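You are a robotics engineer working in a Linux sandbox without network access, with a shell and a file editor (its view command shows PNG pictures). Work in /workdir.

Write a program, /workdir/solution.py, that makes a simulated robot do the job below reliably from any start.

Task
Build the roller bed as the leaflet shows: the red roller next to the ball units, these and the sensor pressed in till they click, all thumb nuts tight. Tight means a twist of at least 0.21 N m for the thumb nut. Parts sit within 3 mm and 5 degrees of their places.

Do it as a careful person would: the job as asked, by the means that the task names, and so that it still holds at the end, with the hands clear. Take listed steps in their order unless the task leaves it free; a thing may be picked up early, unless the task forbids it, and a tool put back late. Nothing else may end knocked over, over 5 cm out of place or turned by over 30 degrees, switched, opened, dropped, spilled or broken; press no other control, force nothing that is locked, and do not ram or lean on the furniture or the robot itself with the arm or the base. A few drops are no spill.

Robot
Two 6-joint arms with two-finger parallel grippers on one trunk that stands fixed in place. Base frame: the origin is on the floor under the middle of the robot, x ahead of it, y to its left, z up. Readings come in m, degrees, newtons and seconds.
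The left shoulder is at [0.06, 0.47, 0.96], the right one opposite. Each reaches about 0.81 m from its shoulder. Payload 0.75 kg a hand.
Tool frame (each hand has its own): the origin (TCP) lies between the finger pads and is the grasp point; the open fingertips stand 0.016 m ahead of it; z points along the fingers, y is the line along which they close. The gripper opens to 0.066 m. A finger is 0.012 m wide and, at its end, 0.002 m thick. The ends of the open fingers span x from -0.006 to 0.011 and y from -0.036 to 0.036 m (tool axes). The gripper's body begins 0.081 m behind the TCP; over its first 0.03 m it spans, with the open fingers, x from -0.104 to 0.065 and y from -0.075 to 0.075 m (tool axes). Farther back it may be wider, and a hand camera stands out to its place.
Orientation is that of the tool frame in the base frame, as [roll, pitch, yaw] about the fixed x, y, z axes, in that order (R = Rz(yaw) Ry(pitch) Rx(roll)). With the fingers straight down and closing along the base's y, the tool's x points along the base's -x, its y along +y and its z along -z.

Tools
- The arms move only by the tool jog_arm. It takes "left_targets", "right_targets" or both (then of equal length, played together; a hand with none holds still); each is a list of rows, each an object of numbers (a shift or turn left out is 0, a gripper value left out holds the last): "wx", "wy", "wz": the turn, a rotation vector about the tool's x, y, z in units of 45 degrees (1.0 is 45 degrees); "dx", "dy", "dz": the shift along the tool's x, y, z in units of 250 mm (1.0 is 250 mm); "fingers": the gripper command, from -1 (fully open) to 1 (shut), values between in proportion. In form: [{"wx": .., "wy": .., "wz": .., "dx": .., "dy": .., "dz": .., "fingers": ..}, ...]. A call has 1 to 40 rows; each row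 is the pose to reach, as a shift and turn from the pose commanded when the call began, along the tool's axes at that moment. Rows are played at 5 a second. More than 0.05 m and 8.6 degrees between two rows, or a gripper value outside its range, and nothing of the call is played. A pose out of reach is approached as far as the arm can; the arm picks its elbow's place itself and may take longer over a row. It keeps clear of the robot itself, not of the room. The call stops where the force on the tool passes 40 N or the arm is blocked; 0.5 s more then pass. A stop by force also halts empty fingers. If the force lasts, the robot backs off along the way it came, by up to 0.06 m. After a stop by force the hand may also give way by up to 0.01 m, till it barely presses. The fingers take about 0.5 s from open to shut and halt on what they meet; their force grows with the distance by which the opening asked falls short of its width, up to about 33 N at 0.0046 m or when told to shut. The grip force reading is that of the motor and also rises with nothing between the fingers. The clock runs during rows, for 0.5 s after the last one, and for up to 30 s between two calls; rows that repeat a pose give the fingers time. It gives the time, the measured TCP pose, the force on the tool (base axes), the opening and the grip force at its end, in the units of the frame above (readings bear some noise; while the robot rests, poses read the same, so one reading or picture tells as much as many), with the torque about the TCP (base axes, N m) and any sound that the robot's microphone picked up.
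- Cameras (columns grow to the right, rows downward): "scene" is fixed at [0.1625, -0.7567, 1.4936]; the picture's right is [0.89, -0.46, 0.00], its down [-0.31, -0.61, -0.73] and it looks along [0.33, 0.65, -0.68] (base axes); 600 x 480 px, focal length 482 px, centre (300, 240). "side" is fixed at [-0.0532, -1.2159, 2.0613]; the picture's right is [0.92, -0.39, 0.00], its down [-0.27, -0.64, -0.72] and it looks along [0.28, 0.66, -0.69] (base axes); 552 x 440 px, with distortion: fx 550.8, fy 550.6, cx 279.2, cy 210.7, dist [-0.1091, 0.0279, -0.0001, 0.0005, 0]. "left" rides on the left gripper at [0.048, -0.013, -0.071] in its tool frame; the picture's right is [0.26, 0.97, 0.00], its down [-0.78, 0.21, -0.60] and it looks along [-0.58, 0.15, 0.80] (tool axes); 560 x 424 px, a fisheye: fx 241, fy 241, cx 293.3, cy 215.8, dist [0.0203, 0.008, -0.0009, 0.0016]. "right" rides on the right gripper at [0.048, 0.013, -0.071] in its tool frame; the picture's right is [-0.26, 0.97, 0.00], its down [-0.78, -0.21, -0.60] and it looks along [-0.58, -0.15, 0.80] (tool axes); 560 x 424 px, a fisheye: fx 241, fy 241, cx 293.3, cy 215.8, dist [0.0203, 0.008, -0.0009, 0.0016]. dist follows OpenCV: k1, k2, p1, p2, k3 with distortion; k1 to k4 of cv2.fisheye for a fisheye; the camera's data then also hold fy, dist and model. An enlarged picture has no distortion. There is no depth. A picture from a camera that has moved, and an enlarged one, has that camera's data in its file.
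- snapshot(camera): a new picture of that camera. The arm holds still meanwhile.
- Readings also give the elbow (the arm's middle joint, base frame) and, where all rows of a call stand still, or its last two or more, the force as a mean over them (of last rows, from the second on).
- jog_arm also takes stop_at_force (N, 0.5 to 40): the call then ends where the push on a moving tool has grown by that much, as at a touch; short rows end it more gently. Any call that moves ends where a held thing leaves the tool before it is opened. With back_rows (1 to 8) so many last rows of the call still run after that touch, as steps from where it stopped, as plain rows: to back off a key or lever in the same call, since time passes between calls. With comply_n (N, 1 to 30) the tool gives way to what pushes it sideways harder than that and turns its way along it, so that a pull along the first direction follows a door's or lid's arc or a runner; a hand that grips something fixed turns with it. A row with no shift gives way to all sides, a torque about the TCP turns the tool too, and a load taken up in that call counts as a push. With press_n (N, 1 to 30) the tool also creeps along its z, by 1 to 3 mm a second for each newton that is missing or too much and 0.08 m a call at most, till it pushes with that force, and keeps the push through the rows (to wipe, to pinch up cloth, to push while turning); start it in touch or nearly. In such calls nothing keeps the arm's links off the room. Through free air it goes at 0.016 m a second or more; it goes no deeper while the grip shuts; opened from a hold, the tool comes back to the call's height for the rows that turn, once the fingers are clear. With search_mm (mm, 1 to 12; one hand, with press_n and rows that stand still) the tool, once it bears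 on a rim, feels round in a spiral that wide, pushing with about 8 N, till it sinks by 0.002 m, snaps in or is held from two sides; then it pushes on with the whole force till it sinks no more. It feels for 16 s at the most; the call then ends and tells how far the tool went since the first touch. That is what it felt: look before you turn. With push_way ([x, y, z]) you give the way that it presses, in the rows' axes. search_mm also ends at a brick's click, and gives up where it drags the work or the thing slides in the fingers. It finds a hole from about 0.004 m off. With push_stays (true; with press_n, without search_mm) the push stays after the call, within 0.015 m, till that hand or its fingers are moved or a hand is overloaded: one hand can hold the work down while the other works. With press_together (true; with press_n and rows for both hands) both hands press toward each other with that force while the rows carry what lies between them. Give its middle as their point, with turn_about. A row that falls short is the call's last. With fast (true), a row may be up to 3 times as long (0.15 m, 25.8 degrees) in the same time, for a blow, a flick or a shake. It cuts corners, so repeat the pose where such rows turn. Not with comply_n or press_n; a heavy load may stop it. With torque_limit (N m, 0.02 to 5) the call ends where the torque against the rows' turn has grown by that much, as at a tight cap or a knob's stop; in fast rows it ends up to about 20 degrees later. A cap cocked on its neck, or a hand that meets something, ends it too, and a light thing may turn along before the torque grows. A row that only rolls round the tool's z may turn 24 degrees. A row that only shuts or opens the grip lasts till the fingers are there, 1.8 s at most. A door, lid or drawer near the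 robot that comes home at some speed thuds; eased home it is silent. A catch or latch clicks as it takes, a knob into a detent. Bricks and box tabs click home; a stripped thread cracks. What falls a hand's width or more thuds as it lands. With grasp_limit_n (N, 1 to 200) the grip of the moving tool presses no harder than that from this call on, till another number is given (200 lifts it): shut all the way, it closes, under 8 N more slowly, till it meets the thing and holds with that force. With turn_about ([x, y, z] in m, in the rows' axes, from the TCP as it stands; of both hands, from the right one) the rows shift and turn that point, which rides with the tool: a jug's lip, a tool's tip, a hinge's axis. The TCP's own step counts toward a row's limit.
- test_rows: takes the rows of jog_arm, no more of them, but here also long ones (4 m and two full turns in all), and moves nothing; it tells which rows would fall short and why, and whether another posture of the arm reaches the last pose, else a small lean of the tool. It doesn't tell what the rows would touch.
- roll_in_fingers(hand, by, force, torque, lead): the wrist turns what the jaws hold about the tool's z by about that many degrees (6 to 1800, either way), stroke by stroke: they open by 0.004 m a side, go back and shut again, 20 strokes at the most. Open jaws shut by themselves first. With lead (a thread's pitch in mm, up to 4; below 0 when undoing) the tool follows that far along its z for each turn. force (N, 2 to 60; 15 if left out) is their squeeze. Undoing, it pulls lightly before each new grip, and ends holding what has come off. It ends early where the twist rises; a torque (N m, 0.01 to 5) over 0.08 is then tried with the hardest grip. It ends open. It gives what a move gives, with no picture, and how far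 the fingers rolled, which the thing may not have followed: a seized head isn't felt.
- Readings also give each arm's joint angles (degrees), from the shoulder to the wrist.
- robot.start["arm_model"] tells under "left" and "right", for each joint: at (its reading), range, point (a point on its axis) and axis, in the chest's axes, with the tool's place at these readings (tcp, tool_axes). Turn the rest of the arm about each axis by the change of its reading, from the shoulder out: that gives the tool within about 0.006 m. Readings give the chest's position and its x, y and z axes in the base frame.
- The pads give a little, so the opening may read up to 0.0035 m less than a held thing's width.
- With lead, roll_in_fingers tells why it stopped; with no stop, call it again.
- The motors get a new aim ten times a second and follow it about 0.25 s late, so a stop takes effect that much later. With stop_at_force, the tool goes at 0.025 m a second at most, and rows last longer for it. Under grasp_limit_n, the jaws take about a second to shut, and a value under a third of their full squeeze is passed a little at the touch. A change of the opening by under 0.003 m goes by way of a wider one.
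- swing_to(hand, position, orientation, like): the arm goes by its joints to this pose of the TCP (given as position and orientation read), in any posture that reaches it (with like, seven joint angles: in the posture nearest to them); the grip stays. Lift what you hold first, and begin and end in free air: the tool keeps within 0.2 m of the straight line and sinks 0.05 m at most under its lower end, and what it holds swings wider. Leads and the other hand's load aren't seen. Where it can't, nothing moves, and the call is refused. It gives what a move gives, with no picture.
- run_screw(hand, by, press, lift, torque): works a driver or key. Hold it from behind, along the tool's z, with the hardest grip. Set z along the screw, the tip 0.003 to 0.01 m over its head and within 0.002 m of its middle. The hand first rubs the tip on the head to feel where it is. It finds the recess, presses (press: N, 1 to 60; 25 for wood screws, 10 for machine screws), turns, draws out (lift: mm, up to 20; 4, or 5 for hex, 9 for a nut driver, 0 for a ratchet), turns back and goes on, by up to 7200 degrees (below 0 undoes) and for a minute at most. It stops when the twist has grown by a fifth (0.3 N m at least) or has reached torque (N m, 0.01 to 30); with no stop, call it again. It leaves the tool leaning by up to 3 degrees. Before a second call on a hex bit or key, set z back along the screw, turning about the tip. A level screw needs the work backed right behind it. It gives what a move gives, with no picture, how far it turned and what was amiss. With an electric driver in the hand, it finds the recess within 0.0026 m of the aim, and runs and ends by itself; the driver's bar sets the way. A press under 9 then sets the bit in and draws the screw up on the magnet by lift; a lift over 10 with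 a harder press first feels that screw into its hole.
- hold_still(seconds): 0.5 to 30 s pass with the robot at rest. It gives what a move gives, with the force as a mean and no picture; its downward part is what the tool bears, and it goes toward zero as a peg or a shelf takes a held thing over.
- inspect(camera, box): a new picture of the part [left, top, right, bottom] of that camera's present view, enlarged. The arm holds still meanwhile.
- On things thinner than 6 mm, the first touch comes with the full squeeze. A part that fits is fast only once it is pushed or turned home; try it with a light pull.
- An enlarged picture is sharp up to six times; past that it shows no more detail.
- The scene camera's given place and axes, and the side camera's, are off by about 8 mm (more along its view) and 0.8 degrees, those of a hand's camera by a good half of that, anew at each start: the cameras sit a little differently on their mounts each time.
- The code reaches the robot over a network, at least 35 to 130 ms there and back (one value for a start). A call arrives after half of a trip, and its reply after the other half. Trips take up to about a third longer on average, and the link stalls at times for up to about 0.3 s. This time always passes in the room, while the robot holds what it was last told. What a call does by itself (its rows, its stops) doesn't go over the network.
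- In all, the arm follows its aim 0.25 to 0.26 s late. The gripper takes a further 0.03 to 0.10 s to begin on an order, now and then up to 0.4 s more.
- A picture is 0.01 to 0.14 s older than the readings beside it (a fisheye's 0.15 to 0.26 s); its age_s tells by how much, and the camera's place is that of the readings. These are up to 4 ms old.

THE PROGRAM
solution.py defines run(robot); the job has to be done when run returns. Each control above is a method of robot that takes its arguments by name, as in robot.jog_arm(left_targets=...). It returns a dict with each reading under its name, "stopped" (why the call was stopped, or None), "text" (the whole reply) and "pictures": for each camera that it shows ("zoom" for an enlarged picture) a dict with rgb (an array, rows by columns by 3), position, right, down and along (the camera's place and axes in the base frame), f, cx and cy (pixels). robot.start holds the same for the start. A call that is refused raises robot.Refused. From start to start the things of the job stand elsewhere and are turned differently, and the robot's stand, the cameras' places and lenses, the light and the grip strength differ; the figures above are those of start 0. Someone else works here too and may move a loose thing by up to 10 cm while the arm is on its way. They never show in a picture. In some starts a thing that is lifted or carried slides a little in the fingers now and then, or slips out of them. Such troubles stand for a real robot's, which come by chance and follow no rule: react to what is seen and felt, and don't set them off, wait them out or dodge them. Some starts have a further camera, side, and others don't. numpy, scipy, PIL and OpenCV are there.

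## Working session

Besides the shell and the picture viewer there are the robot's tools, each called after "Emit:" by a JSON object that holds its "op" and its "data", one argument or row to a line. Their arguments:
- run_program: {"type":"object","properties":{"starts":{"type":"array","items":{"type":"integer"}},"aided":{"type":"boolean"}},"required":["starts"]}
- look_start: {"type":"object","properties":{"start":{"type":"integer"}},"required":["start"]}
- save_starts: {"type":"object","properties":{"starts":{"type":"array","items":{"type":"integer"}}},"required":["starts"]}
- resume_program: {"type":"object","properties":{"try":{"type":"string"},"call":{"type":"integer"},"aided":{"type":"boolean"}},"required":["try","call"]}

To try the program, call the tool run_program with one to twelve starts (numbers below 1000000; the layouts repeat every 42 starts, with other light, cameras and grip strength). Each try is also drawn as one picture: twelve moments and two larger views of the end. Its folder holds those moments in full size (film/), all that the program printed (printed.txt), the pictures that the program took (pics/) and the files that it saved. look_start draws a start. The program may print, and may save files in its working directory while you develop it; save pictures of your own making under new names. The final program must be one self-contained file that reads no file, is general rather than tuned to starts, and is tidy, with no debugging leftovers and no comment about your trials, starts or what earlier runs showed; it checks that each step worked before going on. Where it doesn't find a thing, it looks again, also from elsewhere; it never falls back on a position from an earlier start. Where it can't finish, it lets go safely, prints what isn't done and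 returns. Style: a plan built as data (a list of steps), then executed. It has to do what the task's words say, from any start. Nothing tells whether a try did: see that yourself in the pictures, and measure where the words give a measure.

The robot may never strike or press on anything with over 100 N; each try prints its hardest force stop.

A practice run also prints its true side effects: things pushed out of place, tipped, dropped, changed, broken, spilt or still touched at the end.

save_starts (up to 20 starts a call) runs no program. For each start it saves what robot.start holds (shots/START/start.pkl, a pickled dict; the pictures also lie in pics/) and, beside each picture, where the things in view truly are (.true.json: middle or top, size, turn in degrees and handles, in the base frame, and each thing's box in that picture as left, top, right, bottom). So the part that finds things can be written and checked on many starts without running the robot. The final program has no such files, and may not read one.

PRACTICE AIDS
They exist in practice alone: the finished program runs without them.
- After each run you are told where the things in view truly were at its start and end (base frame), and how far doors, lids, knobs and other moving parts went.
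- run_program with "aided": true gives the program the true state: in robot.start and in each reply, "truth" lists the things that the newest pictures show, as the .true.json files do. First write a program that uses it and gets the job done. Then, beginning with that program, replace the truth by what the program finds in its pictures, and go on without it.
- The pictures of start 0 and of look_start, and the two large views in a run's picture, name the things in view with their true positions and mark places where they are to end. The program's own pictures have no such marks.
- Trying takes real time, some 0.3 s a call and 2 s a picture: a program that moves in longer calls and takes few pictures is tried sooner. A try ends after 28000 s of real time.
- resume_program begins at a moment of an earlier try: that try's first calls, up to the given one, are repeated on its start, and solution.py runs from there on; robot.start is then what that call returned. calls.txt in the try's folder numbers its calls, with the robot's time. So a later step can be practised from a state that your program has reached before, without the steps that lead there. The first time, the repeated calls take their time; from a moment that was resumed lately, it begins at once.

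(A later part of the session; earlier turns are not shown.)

```bash
cd /workdir && cat src/c_arm.py src/d_shapes.py
```

```text
# ---------------------------------------------------------------- arms

UPPER_ARM = np.array([0.05955, 0.0, 0.3])
FOREARM = 0.3
WRIST_TO_TCP = 0.1997
JOINT_LOW = np.array([-100, -100, 18, -170, 10, -173]) * DEG
JOINT_HIGH = np.array([170, 69.5, 170, 170, 123, 173]) * DEG
PLAY = np.array([0.14, 0.3, 0.42, 0.18, 0.25, 0.18]) * DEG   # how far friction keeps a joint behind its command
LOADED_PLAY = np.array([0.0, 0.07, 0.0, 0.0, 0.0, 0.0]) * DEG
SAG = np.array([0.0, 0.15, 0.14, 0.0, 0.0, 0.0]) * DEG       # droop for each N m of the arm's own weight
STIFFNESS = np.array([78.0, 255, 227, 50, 120, 10.4])        # N m per radian
FULL_OPENING = 0.066
ROW_TIME = 0.2
LAST_RESORT = 30                                             # added to the cost of a pose that leaves little leeway
DOWN = rot_y(np.pi)
PAD = np.array([3.8, 0.0, 12.5]) * MM                        # where the fingertips pinch, in the tool frame


class Trouble(Exception):
    """A step did not work out."""


class Arm:
    """One arm. Its joint angles q are true ones: the readings plus the offsets found by calibration."""

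    def __init__(self, robot, hand):
        self.robot, self.hand = robot, hand
        start = robot.start
        self.side = 1 if hand == "left" else -1
        self.signs = np.array([-self.side, 1, 1, -self.side, 1, -self.side])
        self.shoulder = np.round(np.add(start["chest position"], start["arm_model"][hand]["point"][1]), 3)
        self.offsets = np.zeros(6)
        self.drift = np.zeros(3)
        self.load, self.tip = 0.0, PAD
        self.heard_click = False
        self.take(start)
        self.lens = View(start["pictures"][hand])
        self.mount = self.given_mount = inv(self.forward(self.read)) @ self.lens.pose
        self.command, self.anchored = self.forward(self.read), False

    def chain(self, q):
        """The tool's pose, and a point on and the direction of each joint's axis."""
        waist = rot_z(q[0])
        fore = waist @ rot_y(q[1] + q[2])
        wrist = fore @ rot_z(q[3]) @ rot_y(q[4])
        elbow = self.shoulder + waist @ rot_y(q[1]) @ UPPER_ARM
        centre = elbow + fore[:, 2] * FOREARM
        tool = pose(centre + wrist[:, 2] * WRIST_TO_TCP, wrist @ rot_z(q[5]))
        points = np.array([self.shoulder, self.shoulder, elbow, centre, centre, centre])
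        return tool, points, np.array([UP, waist[:, 1], waist[:, 1], fore[:, 2], wrist[:, 1], wrist[:, 2]])

    def forward(self, q):
        return self.chain(q)[0]

    def jacobian(self, q, point=None):
        tool, points, axes = self.chain(q)
        return np.vstack([np.cross(axes, (tool[:3, 3] if point is None else point) - points).T, axes.T])

    def weight_torques(self, q):
        tool, points, axes = self.chain(q)
        torques = np.zeros(6)
        for mass, centre, n in ((0.8, 0.3 * points[1] + 0.7 * points[2], 2),
                                (0.75, 0.4 * points[2] + 0.6 * points[3], 3),
                                (0.75, apply(tool, (-0.012, 0, -0.11)), 6)):
            lever = centre - points[:n]
            torques[:n] += 9.81 * mass * (lever[:, 0] * axes[:n, 1] - lever[:, 1] * axes[:n, 0])
        return torques

    def solve_all(self, poses):
        """The joint angles for each of many tool poses; not-a-number where one is out of reach."""
        x, y, z = (poses[:, :3, 3] - poses[:, :3, 2] * WRIST_TO_TCP - self.shoulder).T
        upper, crook = norm(UPPER_ARM), np.arctan2(UPPER_ARM[0], UPPER_ARM[2])
        cosine = np.clip((x * x + y * y + z * z - upper ** 2 - FOREARM ** 2) / (2 * upper * FOREARM), -1, 1)
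        waist, bend = np.arctan2(y, x), np.arccos(cosine)
        lean = np.arctan2(np.hypot(x, y), z) - np.arctan2(FOREARM * np.sin(bend), upper + FOREARM * cosine)
        c, s, cf, sf = np.cos(waist), np.sin(waist), np.cos(lean + bend), np.sin(lean + bend)
        M = np.array([[c * cf, s * cf, -sf], [-s, c, 0 * c], [c * sf, s * sf, cf]]).transpose(2, 0, 1) @ poses[:, :3, :3]
        q = np.column_stack([waist, lean - crook, bend + crook, np.arctan2(M[:, 1, 2], M[:, 0, 2]),
                             np.arccos(np.clip(M[:, 2, 2], -1, 1)), np.arctan2(M[:, 2, 1], -M[:, 2, 0])])
        q[np.any((q - self.offsets < JOINT_LOW) | (q - self.offsets > JOINT_HIGH), axis=1)] = np.nan
        return q

    def solve(self, T):
        q = self.solve_all(T[None])[0]
        return None if np.isnan(q[0]) else q

    def strain(self, poses):
        """How awkward each pose is for the arm; infinite where too little leeway is left."""
        q = self.solve_all(poses) / DEG
        with np.errstate(invalid="ignore"):
            excess = np.column_stack([(q[:, 1] - 56.5) / 10.3, (50 - q[:, 2]) / 20, (q[:, 2] - 140) / 20,
                                      (np.abs(q[:, 3]) - 100) / 55, (45 - q[:, 4]) / 25, (q[:, 4] - 100) / 16,
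                                      (np.abs(q[:, 5]) - 125) / 40])
            cost = (np.maximum(excess, 0) ** 2).sum(1) + np.abs(q[:, 3]) / 250 + np.abs(q[:, 5]) / 400
            return np.where(excess.max(1) < 1.15, cost + LAST_RESORT * (excess.max(1) > 1), np.inf)

    def take(self, reply):
        """Notes a reply's readings; the pose read sharpens the rounded joint angles."""
        def reading(name):
            return reply[f"{self.hand}_{name}"]
        rough = np.delete(reading("joint angles"), 2) * self.signs * DEG
        seen = pose(reading("position"), Rotation.from_euler("xyz", reading("orientation"), degrees=True).as_matrix())
        weights = np.repeat([6.0, 1.0], 3)
        A = np.vstack([self.jacobian(rough) * weights[:, None], np.eye(6)])
        gap = twist_between(self.forward(rough), seen) * weights
        self.read = rough + np.linalg.lstsq(A, np.r_[gap, np.zeros(6)], rcond=None)[0]
        self.opening = reading("opening")
        self.force = np.array(reply.get(f"{self.hand}_mean force", reading("wrist_force")), float)
        self.torque = np.array(reading("torque"), float)
        self.reply = reply
        self.heard_click |= "snap" in reply["text"]

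    @property
    def q(self):
        return self.read + self.offsets

    @property
    def tool(self):
        return self.forward(self.q)

    def aim(self, q, push=None):
        """The command under which the joints rest at q free of friction, pushing with a wrench at the TCP."""
        wrench = np.r_[0, 0, self.load, 0, 0, 0] + (0 if push is None else push)
        return q - self.offsets - SAG * self.weight_torques(q) + self.jacobian(q).T @ wrench / STIFFNESS

    def force_for(self, shift):
        """The force that it takes to hold the TCP back by that shift."""
        lever = self.jacobian(self.q)[:3]
        return norm(np.linalg.solve(lever / STIFFNESS @ lever.T, shift))

    def joints_for(self, T):
        """The joint angles for a pose; if it lies just out of reach, the tool is leant a little about its tip."""
        outward = unit(np.cross(T[:3, 2], level(T[:3, 3] - self.shoulder) - 0.5 * UP))
        for lean in np.arange(0, 6.1, 0.5) * DEG:
            q = self.solve(turned_about(T, apply(T, self.tip), rot(outward * lean)))
            if q is not None:
                return q
        dbg("unreachable", T[:3, 3], T[:3, 2], self.q / DEG)
        raise Trouble(f"a pose is out of the {self.hand} arm's reach")

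    def along(self, path, opening=None, push=None, rest=1):
        """Commands that lead the joints along a path, ahead of their friction, and leave them relaxed."""
        commands, last, lead = [], self.q, np.zeros(6)
        for q in path:
            lead = np.clip(lead + (q - last) / (0.06 * DEG), -1, 1)
            commands.append((self.aim(q, push) + lead * (PLAY + LOADED_PLAY * abs(self.weight_torques(q))), opening))
            last = q
        return commands + [commands[-1]] * rest + [(self.aim(last, push), opening)] * (rest > 0)

    def line(self, T, steps, begin=None):
        """Joint angles along the straight way to a pose."""
        begin = self.tool if begin is None else begin
        way = twist_between(begin, T)
        return [self.joints_for(nudged(begin, way * k / steps)) for k in range(1, steps + 1)]

    def steps_to(self, T, speed):
        way = twist_between(self.tool, T)
        return int(max(norm(way[:3]) / (speed * ROW_TIME), norm(way[3:]) / (7 * DEG))) + 1

    def miss(self, T):
        """How far the tip, the point of the hand or its load that matters, is from where this pose puts it."""
        return apply(T, self.tip) - apply(self.tool, self.tip)

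    def anchor(self):
        """Makes the commanded pose known again after a stop. The hand has to be in free air."""
        if not self.anchored:
            self.swing(self.aim(self.q))

    def swing(self, joints):
        T = self.forward(joints)
        self.take(self.robot.swing_to(
            hand=self.hand, position=T[:3, 3].tolist(), like=np.insert(joints * self.signs / DEG, 2, 0).tolist(),
            orientation=Rotation.from_matrix(T[:3, :3]).as_euler("xyz", degrees=True).tolist()))
        self.anchored, self.drift = not self.reply["stopped"], np.zeros(3)
        self.command = T if self.anchored else self.forward(self.read)

    def look(self, at=None, radius=0.05):
        """A picture of the hand camera; with at, an enlarged one of that radius round that point."""
        camera = self.tool @ self.mount
        if at is None:
            picture = self.robot.snapshot(camera=self.hand)["pictures"][self.hand]
        else:
            self.lens.pose = camera
            half = np.clip(self.lens.focal[0] * np.arctan2(radius, norm(at - camera[:3, 3])), 45, 150)
            size = np.array(self.lens.usable.shape[::-1])
            middle = np.clip(self.lens.project(at), half, size - half)
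            box = [int(v) for v in np.r_[middle - half, middle + half]]
            picture = self.robot.inspect(camera=self.hand, box=box)["pictures"]["zoom"]
        view = View(picture)
        view.pose, view.read = camera, self.read
        for piece in finger_pieces(self.opening, 1.0):
            view.blank(apply(self.tool, piece))
        return view


def play(commands, **options):
    """Plays lists of (joint command, opening), one for each arm, as rows. Returns why it was stopped."""
    arms = list(commands)
    most = (25.5 if options.get("fast") else 8.55) * DEG
    rows, last = [], [arm.command for arm in arms]
    for stage in zip(*commands.values()):
        goals = [shifted(arm.forward(joints), arm.drift) for arm, (joints, _) in zip(arms, stage)]
        ways = [twist_between(a, b) for a, b in zip(last, goals)]
        n = int(max(max(norm(way[:3]) / 0.048, norm(way[3:]) / (0.96 * most)) for way in ways)) + 1
        rows += [[(nudged(a, way * k / n), opening) for a, way, (_, opening) in zip(last, ways, stage)]
                 for k in range(1, n + 1)]
        last = goals
    while rows:
        moves = np.array([[twist_between(np.eye(4), inv(arm.command) @ goal) for arm, (goal, _) in zip(arms, row)]
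                          for row in rows[:40]])
        jumps = np.linalg.norm(np.diff(moves[:, :, 3:], axis=0), axis=2).max(1, initial=0) > most
        count = 1 + int(np.argmax(np.r_[jumps, True]))
        targets = {f"{arm.hand}_targets": [as_row(moves[k, i], rows[k][i][1]) for k in range(count)]
                   for i, arm in enumerate(arms)}
        reply = arms[0].robot.jog_arm(**targets, **options)
        for arm, (goal, _) in zip(arms, rows[count - 1]):
            arm.take(reply)
            arm.command = goal
            if reply["stopped"]:
                arm.command, arm.drift, arm.anchored = arm.forward(arm.read), np.zeros(3), False
        if reply["stopped"]:
            return reply["stopped"]
        rows = rows[count:]
    return None


def as_row(move, opening):
    row = dict(zip(("dx", "dy", "dz", "wx", "wy", "wz"), np.r_[move[:3] / 0.25, move[3:] / (45 * DEG)].tolist()))
    if opening is not None:
        row["fingers"] = float(np.clip(1 - 2 * opening / FULL_OPENING, -1, 1))
    return row


def move(commands, **options):
    stopped = play(commands, **options)
    if stopped:
        raise Trouble(stopped)


def glide(goals, speed=0.05, opening=None, push=None, rest=2):
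    """Moves each tool straight to its goal."""
    steps = max(arm.steps_to(T, speed) for arm, T in goals.items())
    move({arm: arm.along(arm.line(T, steps), opening, push, rest) for arm, T in goals.items()})


def rub(goals, push, phase):
    """Slides each tool to and fro through its goal under a push, so that what it holds drops in where it fits."""
    a = np.linspace(0, np.pi, 36)[1:]
    petals = 2.8 * MM * np.sin(5 * a)[:, None] * np.c_[np.cos(a + phase), np.sin(a + phase), 0 * a]
    glide(goals, 0.012, push=push, rest=1)
    move({arm: arm.along([arm.joints_for(shifted(T, by / max(1, arm.force_for(by) / 10))) for by in petals], push=push)
          for arm, T in goals.items()})


def set_fingers(arms, opening, rows=3, **options):
    move({arm: [(arm.aim(arm.q), opening)] * rows for arm in arms}, **options)


def settle(goals, across=0.6 * MM, upward=1.5 * MM, tries=6):
    """Corrects arms in free air till each tip is read that near its goal; later tries ask for less."""
    for k in range(tries):
        commands, leeway = {}, max(1, k / 5)
        for arm, T in goals.items():
            miss = arm.miss(T)
            if norm(miss[:2]) > leeway * across or abs(miss[2]) > upward:
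                arm.drift = np.clip(arm.drift + 0.3 * miss, -4 * MM, 4 * MM)
                commands[arm] = arm.along([arm.joints_for(T)], rest=2)
        if not commands:
            break
        move(commands)


def hull_points(corners, n=6):
    """Points on all lines between the corners of a convex body, in metres."""
    corners = np.array(corners, float) * MM
    i, j = np.triu_indices(len(corners), 1)
    return (corners[i] + (corners[j] - corners[i]) * np.linspace(0, 1, n)[:, None, None]).reshape(-1, 3)


# A finger's sections from the tip back, in mm of the tool frame: z, x from and to, y beyond half the opening.
FINGER = [(16, -1.1, 8.7, 0.1, 1.9), (-5, -8.7, 13, 2.2, 10.8), (-25, -16, 17, 4.2, 19.7),
          (-42, -22.3, 21, 6, 24), (-50, -26, 28, 6.5, 25), (-60, -26, 28, 6.5, 25), (-81, -22, 18, 7, 26)]


def finger_pieces(opening, grow=0.0):
    return [hull_points([(x, side * (opening / MM / 2 + y), z + grow) for z, x0, x1, y0, y1 in pair
                         for x in (x0 - grow, x1 + grow) for y in (y0 - grow, y1 + grow)], 4)
            for side in (-1, 1) for pair in zip(FINGER, FINGER[1:])]


def finger_outline(opening):
    shape = Shape(2)
    for side in (-1, 1):
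        inner = [(x0, side * (opening / MM / 2 + y0), z) for z, x0, _, y0, _ in FINGER[:4]]
        outer = [(x1, side * (opening / MM / 2 + y1), z) for z, _, x1, _, y1 in FINGER[:3]]
        shape.lines((outer[0][0], *inner[0][1:]), *inner)
        shape.lines(*outer)
    return shape


@functools.lru_cache(maxsize=None)
def hand_points(opening_mm):
    """Points on the hand in the tool frame, and the berth that each is given."""
    table = np.array(FINGER[::-1])
    fingers = []
    for z in np.r_[16:-14:-3, -14:-82:-8]:
        x0, x1, y0, y1 = (np.interp(z, table[:, 0], table[:, k]) for k in range(1, 5))
        fingers += [(x, side * (opening_mm / 2 + y), z) for x in np.linspace(x0, x1, 3 if z > 5 else 5)
                    for y in (y0, y1) for side in (-1, 1)]
    body = np.vstack([box_points((-30, 25), (-75, 75), (-110, -81), 20), box_points((40, 65), (-27, 27), (-92, -66)),
                      box_points((-115, 20), (-22, 22), (-150, -100), 25),
                      box_points((-35, 35), (-35, 35), (-235, -150), 40)])
    fingers = np.array(fingers) * MM
    return np.vstack([fingers, body]), np.r_[0.03 * (0.016 - fingers[:, 2]), np.full(len(body), 3 * MM)]


# ---------------------------------------------------------------- the parts (mm; the frame's x points at its block)

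SLOTS = [84, 32, -20, -72, -124]
STUD_X, STUD_Y, STUD_TOP = 150, 72, 72
WALL_TOP, BLOCK_TOP, HOLE_X, HOLE_Y = 45, 34, 140, 36
STEM, AXLE_HEIGHT, RAIL_HEIGHT = 10, 38, 14
NUT_SEAT, THREAD, LOBES = WALL_TOP + RAIL_HEIGHT, 6, 8


def frame_shape():
    shape = Shape(5)
    shape.box((-180, 180), (-95, 95), (0, 6))
    shape.rectangle((-180, 180), (-95, 95), 6)
    shape.box((112, 168), (-61, 61), (6, BLOCK_TOP))
    for x in (112, 168):
        for z in (6, BLOCK_TOP):
            shape.lines((x, -61, z), (x, 61, z))
    ends = [-170] + [x + side * 4.5 for x in SLOTS[::-1] for side in (-1, 1)] + [170]
    for side in (-1, 1):
        ys = (side * 61, side * 83)
        shape.box((-170, 170), ys, (6, BLOCK_TOP))
        shape.rectangle((-170, 170), ys, 6)
        for x in (-170, 170):
            for y in ys:
                shape.lines((x, y, 6), (x, y, BLOCK_TOP))
        for a, b in zip(ends[::2], ends[1::2]):
            shape.box((a, b), ys, (BLOCK_TOP - 1, WALL_TOP - 1.8))
            shape.box((a + 1.7, b - 1.7), ys, (BLOCK_TOP, WALL_TOP))
            shape.rectangle((a + 1.7, b - 1.7), ys, WALL_TOP)
            for x in (a, b):
                shape.lines((x, ys[0], BLOCK_TOP), (x, ys[0], WALL_TOP - 1.8), (x, ys[1], WALL_TOP - 1.8),
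                            (x, ys[1], BLOCK_TOP))
        for x in SLOTS:
            shape.rectangle((x - 4.5, x + 4.5), ys, BLOCK_TOP)
        for x in (-STUD_X, STUD_X):
            shape.cylinder(2.7, WALL_TOP, STUD_TOP, x, side * STUD_Y)
            shape.circle(2.2, STUD_TOP, x, side * STUD_Y)
    shape.spacing = 1.5 * MM
    for y, r in ((-HOLE_Y, 9.2), (0, 6.1), (HOLE_Y, 9.2)):
        shape.circle(r, BLOCK_TOP, HOLE_X, y)
    return shape


def nut_shape():
    shape = Shape(1.2)
    a = np.linspace(0, 2 * np.pi, 65)
    r = 13.13 + 0.87 * np.cos(LOBES * a)
    for z in (4.25, 17):
        shape.lines(*np.c_[r * np.cos(a), r * np.sin(a), z + 0 * a])
    shape.cylinder(13.1, 4.25, 17, outline=False)
    shape.cylinder(8.6, 0, 4.25)
    for r, z in ((3.3, 17), (3.3, 0), (8.6, 0.4), (8.6, 4.2)):
        shape.circle(r, z)
    return shape


def sensor_shape():
    shape = Shape(1.2)
    shape.cylinder(9, 10, 25.3)
    shape.cylinder(6, 0, 10)
    for r, z in ((5, 0), (6, 9.95), (9, 10), (9, 25.3), (8.1, 26.1), (4.95, 26.4)):
        shape.circle(r, z)
    return shape


def ball_unit_shape():
    shape = Shape(1.2)
    shape.cylinder(12, 10, 19.85)
    shape.cylinder(9, 1, 10)
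    for r, z0, z1 in ((8, 0, 1), (7.85, 19.85, 22.6), (5, 22.6, 28.6)):
        shape.cylinder(r, z0, z1, outline=False)
    for r, z in ((8, 0), (9, 9.95), (12, 10), (12, 19.85), (7.85, 22.6)):
        shape.circle(r, z)
    shape.balls.append((22.3 * MM, 7.7 * MM))
    return shape


def roller_shape():
    shape = Shape(2.5)
    shape.cylinder(16, -59.2, 59.2)
    for side in (-1, 1):
        shape.cylinder(3.8, *sorted((side * 59.2, side * 75.3)))
        for r, z in ((16, 59.2), (14.4, 60.2), (3.8, 60.6), (3, 76)):
            shape.circle(r, side * z)
    return shape


def rail_shape():
    shape = Shape(3)
    shape.box((-162, 162), (-10, 10), (0, 14))
    shape.box((-165, 165), (-7, 7), (0, 14))
    for z in (0.2, 13.8):
        shape.rounded(165, 10, 4, z)
    for x in (-STUD_X, STUD_X):
        shape.circle(3.5, 14, x)
    return shape


def board_shape():
    shape = Shape(5)
    shape.box((-101, 101), (-70, 70), (0, 16))
    shape.box((-105, 105), (-66, 66), (0, 16))
    for z in (0, 16):
        shape.rounded(105, 70, 8, z)
    for x, r in ((-60, 10), (0, 7), (60, 10)):
        shape.circle(r, 16, x, 35)
    return shape


def rest_shape():
    shape = Shape(5)
    shape.box((-122.5, 122.5), (-65, 65), (0, 5))
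    shape.rounded(122.5, 65, 8, 5)
    for side in (-1, 1):
        for x in np.arange(-125, 126, 50):
            shape.box(np.clip((x - 12, x + 12), -117, 117), (side * 38, side * 50), (5, 11))
    return shape


def leaflet_shape():
    """The origin is the middle of its front foot; x points to its back."""
    shape = Shape(8)
    shape.lines((0, -210, 1), (0, 210, 1), (125, 210, 265), (125, -210, 265), (0, -210, 1))
    for k in range(12):
        shape.box((125 * (k + 1) / 12, 193), (-210, 210), (265 * k / 12, 265 * (k + 1) / 12))
    return shape


def backdrop_shape():
    """The wall behind the bench with its bins, from the middle of the frame and with a margin."""
    shape = Shape(8)
    shape.box((380, 420), (-900, 900), (0, 700))
    shape.box((260, 420), (-900, 900), (180, 700))
    return shape


def deck_shape():
    """The deck that the arms stand on, from the robot's origin and with a margin."""
    shape = Shape(8)
    shape.box((60, 183), (-620, 620), (700, 838))
    return shape


class Kind:
    """A sort of thing: its shape, how many there are, the colour and width of its first solid, and its weight."""

    def __init__(self, name, shape, count=1, colour=GREY, width=0.0, weight=0.0):
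        self.name, self.shape, self.count, self.colour = name, shape, count, colour
        self.width, self.weight = width * MM, weight
        self.solids = shape.solids()
        self.skin = np.vstack(self.solids)
        self.low, self.high = self.skin.min(0), self.skin.max(0)
        self.middle = (self.low + self.high) / 2
        self.radius = float(np.linalg.norm(self.skin - self.middle, axis=1).max())


FRAME = Kind("frame", frame_shape())
BOARD = Kind("board", board_shape())
REST = Kind("roller rest", rest_shape())
LEAFLET = Kind("leaflet", leaflet_shape())
BACKDROP = Kind("backdrop", backdrop_shape())
DECK = Kind("deck", deck_shape())
SENSOR = Kind("sensor", sensor_shape(), 1, YELLOW, 18, 0.2)
BALL_UNIT = Kind("ball unit", ball_unit_shape(), 2, GREY, 24, 0.5)
NUT = Kind("thumb nut", nut_shape(), 4, BLUE, 27, 0.2)
RED_ROLLER = Kind("red roller", roller_shape(), 1, RED, 31.5, 1.5)
STEEL_ROLLER = Kind("steel roller", RED_ROLLER.shape, 4, GREY, 31.5, 1.5)
RAIL = Kind("guide rail", rail_shape(), 2, GREY, 20, 1.0)
PEGS, ROLLERS = (SENSOR, BALL_UNIT), (RED_ROLLER, STEEL_ROLLER)
SMALL = (NUT, *PEGS)


class Thing:
    def __init__(self, kind, T):
        self.kind, self.pose, self.built_in, self.tries = kind, T, False, 0

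    @property
    def middle(self):
        return apply(self.pose, self.kind.middle)

    @property
    def axis(self):
        return self.pose[:3, 2 if self.kind in SMALL + ROLLERS else 0]

    def distance(self, points, within=0.03):
        """The points' distances from the thing, as far as they are under the given one."""
        own, distances = apply(inv(self.pose), points), np.full(len(points), within)
        near = np.all((own > self.kind.low - within) & (own < self.kind.high + within), axis=1)
        if near.any():
            distances[near] = np.minimum(self.kind.shape.distance(own[near]), within)
        return distances
```

```bash
cd /workdir && cat src/e_calib.py src/f_cell.py
```

```text
# ---------------------------------------------------------------- calibration

class Calibration:
    """The frame's place and both arms' joint offsets and camera mounts, from hand pictures of the frame."""

    ARM_SPREAD = np.r_[np.array([0.7, 0.7, 0.7, 2.5, 2.5, 2.5]) * DEG, [3.5 * MM] * 3, [0.45 * DEG] * 3]

    def __init__(self, arms):
        self.arms = list(arms)
        self.origin = self.frame = np.eye(4)
        self.values = np.zeros(4 + 12 * len(self.arms))
        self.spread = np.r_[0.2, 0.2, 2 * MM, 0.3, np.tile(self.ARM_SPREAD, len(self.arms))]
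        self.covariance = np.diag(self.spread ** 2)
        self.sightings = []

    def begin(self, T):
        self.origin = self.frame = pose((*T[:2, 3], BENCH), rot_z(heading(T[:, 0])))

    def slopes(self, arm, read, of_frame):
        """The camera's pose, that of the frame or tool, and how the values move it as the camera sees it."""
        q = read + arm.offsets
        tool = arm.forward(q)
        camera, target = tool @ arm.mount, self.frame if of_frame else tool
        J, first = np.zeros((6, len(self.values))), 4 + 12 * self.arms.index(arm)
        if of_frame:
            J[[0, 1, 2, 5], [0, 1, 2, 3]] = 1
            J[:, first:first + 6] = -arm.jacobian(q, target[:3, 3])
        J[:3, first + 6:first + 9] = J[3:, first + 9:first + 12] = -tool[:3, :3]
        J[:3, first + 9:first + 12] = -np.cross(tool[:3, :3].T, target[:3, 3] - camera[:3, 3]).T
        return camera, target, J

    def add(self, arm, view, fit, of_frame=True):
        floor = np.repeat([0.25 * MM, 0.08 * DEG] if of_frame else [0.3 * MM, 0.5 * DEG], 3)
        weight = np.linalg.inv(np.linalg.inv(fit.information + np.eye(6)) + np.diag(floor ** 2))
        self.sightings.append((arm, view.read, of_frame, view.pose, fit.pose, weight))
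        self.solve(3 if len(self.sightings) > 20 else 6)

    def review(self, pictures):
        """Fits the frame anew in the pictures that were taken while little was known."""
        for arm, view in pictures:
            self.sightings = [sighting for sighting in self.sightings if sighting[1] is not view.read]
            self.sight_frame(arm, view)

    def solve(self, laps):
        for lap in range(laps):
            H, b = np.diag(self.spread ** -2), -self.values / self.spread ** 2
            self.misfits = []
            for arm, read, of_frame, assumed, seen, weight in self.sightings:
                camera, target, J = self.slopes(arm, read, of_frame)
                back = assumed @ inv(camera)
                J = np.kron(np.eye(2), back[:3, :3]) @ J
                gap = twist_between(back @ target, seen)
                self.misfits.append(gap @ weight @ gap)
                trust = weight / (1 + self.misfits[-1] / (15 if lap else 1000))
                H, b = H + J.T @ trust @ J, b + J.T @ trust @ gap
            self.covariance = np.linalg.inv(H)
            self.values = self.values + self.covariance @ b
            self.frame = nudged(self.origin, np.r_[self.values[:3], 0, 0, self.values[3]])
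            for arm, own in zip(self.arms, self.values[4:].reshape(-1, 12)):
                arm.offsets, arm.mount = own[:6], nudged(arm.given_mount, own[6:])

    def sight_frame(self, arm, view, others=()):
        """Fits the frame in a hand picture and learns from it. Tells whether it was seen well."""
        view.pose, _, J = self.slopes(arm, view.read, True)
        spread = 4 * J @ self.covariance @ J.T + np.diag(np.repeat([1.0 * MM, 0.3 * DEG], 3) ** 2)
        doubt = np.sqrt(spread[0, 0] + spread[1, 1])
        if doubt < 4 * MM:
            fit = fit_edges([view], FRAME.shape, self.frame, spread, (5, 3, 2, 2), others)
        else:
            turned = [self.frame @ pose(turn=rot_z(a * DEG)) for a in np.linspace(-1, 1, 7) * min(8, 200 * doubt)]
            half = min(0.05, 1.2 * doubt)
            fits = [fit_edges([view], FRAME.shape, self.frame, spread, (10, 7, 5, 4, 3, 2, 2), others, start)
                    for start in search_edges(view, FRAME.shape, turned, grid(half, half, 0.004))[:2] + [self.frame]]
            fit = max(fits, key=lambda fit: fit.score)
        good = fit.score > 0.5 and fit.count > 120
        if good:
            self.add(arm, view, fit)
            view.pose = self.slopes(arm, view.read, True)[0]
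        dbg("sight", arm.hand, "doubt %.1f score %.2f n %d" % (doubt / MM, fit.score, fit.count), np.round(self.misfits[-1:]))
        return good

    def sight_fingers(self, arm, view):
        view.pose = arm.tool @ arm.mount
        fit = fit_edges([view], finger_outline(arm.opening), arm.tool, [4 * MM] * 3 + [0.5 * DEG] * 3,
                        (24, 16, 10, 6, 3, 2))
        dbg("fingers", arm.hand, fit.score, twist_between(arm.tool, fit.pose) * 1000)
        if fit.score > 0.85:
            self.add(arm, view, fit, of_frame=False)


# ---------------------------------------------------------------- the work cell: what is where, and moving about in it

WRIST_REACH = 0.598
# Where along the frame (mm), from how far (m), and aside, slant and roll (degrees).
CALIBRATION_VIEWS = [(60, 0.3, 0, 20, 0), (120, 0.22, -50, 45, -20), (100, 0.22, 45, 45, 35), (120, 0.22, 0, 60, 0),
                     (120, 0.22, 0, 25, -60), (120, 0.24, -20, 30, -130), (100, 0.24, 0, 25, 60),
                     (120, 0.24, 20, 30, 130)]


def leaning(azimuth, lean):
    """Fingers down, then leant so that they point along the azimuth; the jaws stay level."""
    return rot_z(azimuth) @ rot_y(-lean) @ DOWN


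def pinch(point, turn):
    return pose(point - turn @ PAD, turn)


def within_reach(arm, T):
    """T, drawn toward the shoulder as far as the arm's length demands."""
    wrist = T[:3, 3] - T[:3, 2] * WRIST_TO_TCP - arm.shoulder
    return shifted(T, level(wrist) * min(0.0, np.sqrt(max(WRIST_REACH ** 2 - wrist[2] ** 2, 0)) - norm(wrist[:2])))


def viewpoint(arm, point, distance, azimuth, slant, roll, above):
    """The tool pose that shows a point so far above the picture's middle, seen at a slant from the vertical."""
    sight = rot_z(azimuth) @ rot_y(-slant) @ -UP
    own = arm.mount[:3, :3] @ rot_x(above) @ UP
    turn = axes_from(sight, rot_z(azimuth)[:, 1]) @ rot_z(roll) @ axes_from(own, (0, 1.0, 0)).T
    return pose(point - sight * distance - turn @ arm.mount[:3, 3], turn)


def home(arm):
    return pose(arm.shoulder + (0.25, arm.side * 0.06, 0.06), DOWN)


class Cell:
    def __init__(self, robot):
        self.robot = robot
        self.left, self.right = self.arms = [Arm(robot, hand) for hand in HANDS]
        self.calibration = Calibration(self.arms)
        self.things = []
        self.held = {}

    @property
    def frame(self):
        return self.calibration.frame

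    def on_frame(self, x, y, z):
        return apply(self.frame, np.array([x, y, z]) * MM)

    def other(self, arm):
        return self.right if arm is self.left else self.left

    def standing(self, but=()):
        """Everything that is not in a hand."""
        carried = [thing for thing, _ in self.held.values()]
        return [Thing(FRAME, self.frame)] + [t for t in self.things if t not in carried and t not in but]

    def screens(self, thing=None):
        """What may hide a thing, or the frame, in a picture."""
        for arm, (carried, in_hand) in self.held.items():
            carried.pose = arm.tool @ in_hand
        if thing is None:
            return [(t.kind.shape, t.pose) for t in self.things
                    if t.kind.width and norm(t.middle - self.frame[:3, 3]) < 0.25]
        return [(t.kind.shape, t.pose) for t in self.things + [Thing(FRAME, self.frame)] if t is not thing
                and t.kind not in (LEAFLET, BACKDROP, DECK)
                and norm(t.middle - thing.middle) < t.kind.radius + thing.kind.radius + 0.04]

    def gaps(self, points, but=()):
        """The distances of points from the bench and what stands on it; 3 cm counts as plenty."""
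        distances = np.minimum(points[:, 2] - BENCH, 0.03)
        low, high = points.min(0), points.max(0)
        for thing in self.standing(but):
            middle = thing.middle
            if norm(middle - np.clip(middle, low, high)) < thing.kind.radius + 0.03:
                distances = np.minimum(distances, thing.distance(points) - 0.004 * (thing.kind is LEAFLET))
        return distances

    def hand_room(self, T, opening):
        points, berth = hand_points(round(opening / MM))
        return min(0.022, (self.gaps(apply(T, points)) - berth).min())

    def travel_room(self, arm, q, opening):
        T = arm.forward(q)
        room = self.hand_room(T, opening)
        if arm in self.held:
            thing, in_hand = self.held[arm]
            room = min(room, self.gaps(apply(T @ in_hand, thing.kind.skin)).min())
        return room

    def way_to(self, arm, T, opening):
        """Joint angles along a way to a pose that keeps off everything, by way of higher and nearer places."""
        ends = [arm.tool, T]
        q_ends = [arm.q, arm.joints_for(T)]
        least = [self.travel_room(arm, q, opening) for q in q_ends]
        for rise, back in ((0, 0), (0.04, 0), (0.09, 0), (0.06, 0.08), (0.16, 0.04), (0.12, 0.16), (0.25, 0.2)):
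            vias = [arm.solve(within_reach(arm, shifted(E, (-back * (E[0, 3] > 0.4), 0, rise * (E[2, 3] < 1.0)))))
                    for E in ends if rise]
            corners = [q_ends[0]] + [q for q in vias if q is not None] + [q_ends[1]]
            path = []
            for a, b in zip(corners, corners[1:]):
                way = twist_between(arm.forward(a), arm.forward(b))
                n = 1 + int(max(norm(way[:3]) / 0.03, np.abs(b - a).max() / (7 * DEG)))
                path += [a + (b - a) * k / n for k in range(1, n + 1)]

            def clear(q):
                place = arm.forward(q)[:3, 3]
                wanted = min(0.02, *(room - 2 * MM + 0.2 * norm(place - E[:3, 3]) for room, E in zip(least, ends)))
                return self.travel_room(arm, q, opening) >= wanted
            if all(clear(q) for q in path):
                return path
        raise Trouble(f"the {arm.hand} hand finds no free way")

    def travel(self, arm, T, opening=None, alone=True):
        if alone:
            self.park(self.other(arm))
        arm.anchor()
        path = self.way_to(arm, T, max(arm.opening, opening or 0))
        path.insert(-1, path[-1] + 0.3 * ((path[-2] if len(path) > 1 else arm.q) - path[-1]))
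        arm.drift *= 0.5
        move({arm: arm.along(path, opening, rest=2)})
        if norm(arm.miss(T)) > 0.012 or np.abs(arm.q - path[-1]).max() > 20 * DEG:
            arm.anchored = False
            raise Trouble(f"the {arm.hand} arm did not get to where it was sent")

    def park(self, arm):
        if norm(arm.miss(home(arm))) > 0.03:
            self.travel(arm, home(arm), alone=False)

    def nearer_arm(self, point):
        return self.left if point[1] > 0 else self.right

    def arm_at_hand(self, point):
        return min(self.arms, key=lambda arm: norm(arm.tool[:3, 3] - point) + norm(arm.shoulder - point))

    def face(self, arm, point, distance, aside=0, slant=15, roll=0, above=14):
        """Brings a hand's camera before a point, as near as can be to the view asked for (in degrees)."""
        changes = [(a, s, d) for a in (0, -25, 25, -50, 50) for s in (0, 10, -10, 20, 30, 40) for d in (0, 0.05, 0.12)]
        for a, s, d in sorted(changes, key=lambda c: abs(c[0]) / 20 + abs(c[1]) / 10 + c[2] / 0.04):
            T = viewpoint(arm, point, distance + d, heading(point - arm.shoulder) + (aside + a) * DEG,
                          (slant + s) * DEG, roll * DEG, above * DEG)
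            if (arm.strain(T[None])[0] < 1.5 and self.hand_room(T, FULL_OPENING) > 0.02
                    and self.hand_room(shifted(T, -0.04 * UP), FULL_OPENING) > 0.015):
                return self.travel(arm, T, FULL_OPENING)
        raise Trouble(f"the {arm.hand} camera cannot be brought before a place")

    def calibrate(self):
        """Finds the frame, and learns from pictures of it where the hands and their cameras truly are."""
        for arm in self.arms:
            arm.swing(arm.aim(arm.joints_for(home(arm))))
        set_fingers(self.arms, FULL_OPENING)
        for arm in self.arms:
            view = arm.look()
            view.usable[:] = 1
            self.calibration.sight_fingers(arm, view)
        pictures = [(self.right, self.find_frame(self.right))]
        self.things = [Thing(LEAFLET, pose(self.frame[:3, 3] + (0.09, y, 0))) for y in (-0.2, 0.2)]
        for arm in (self.right, self.left):
            for x, distance, aside, slant, roll in CALIBRATION_VIEWS:
                with contextlib.suppress(Trouble):
                    self.face(arm, self.on_frame(-arm.side * x, -15, 30), distance, -arm.side * aside, slant,
                              -arm.side * roll, 18)
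                    pictures.append((arm, self.sight_frame(arm)))
        self.calibration.review(pictures)
        self.things += [Thing(BACKDROP, pose(self.frame[:3, 3])), Thing(DECK, np.eye(4))]
        for arm in self.arms:
            dbg("calibrated", arm.hand, arm.offsets / DEG, self.frame[:3, 3] * 1000, np.round(self.calibration.misfits))
            if sum(sighting[0] is arm for sighting in self.calibration.sightings) < 5:
                raise Trouble(f"the {arm.hand} camera does not show the frame well enough")

    def find_frame(self, arm):
        for x, y, aside in ((0.52, -0.02, -12), (0.5, -0.15, 10), (0.5, 0.1, -20), (0.42, -0.02, 20)):
            guess = np.array([x, y, BENCH])
            self.face(arm, guess, 0.44, aside, 25, 0, 20)
            view = arm.look()
            poses = [pose(guess, rot_z(a * DEG)) for a in range(-106, -73, 4)]
            fits = [fit_edges([view], FRAME.shape, T, [0.02, 0.02, 0.015, 0.05, 0.05, 0.05], (8, 6, 5, 4, 3, 2))
                    for T in search_edges(view, FRAME.shape, poses, grid(0.16, 0.2, 0.008))[:4]]
            fit = max(fits, key=lambda fit: fit.score)
            dbg("first", fit.score, fit.count, fit.pose[:3, 3] * 1000)
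            if fit.score > 0.55 and fit.count > 500:
                self.calibration.begin(fit.pose)
                self.calibration.add(arm, view, fit)
                return view
        raise Trouble("the frame is not to be seen")

    def sight_frame(self, arm, at=None, radius=0.05):
        view = arm.look(at, radius)
        self.calibration.sight_frame(arm, view, self.screens())
        keep(view, "frame", items=[("FRAME", self.frame)])
        return view
```

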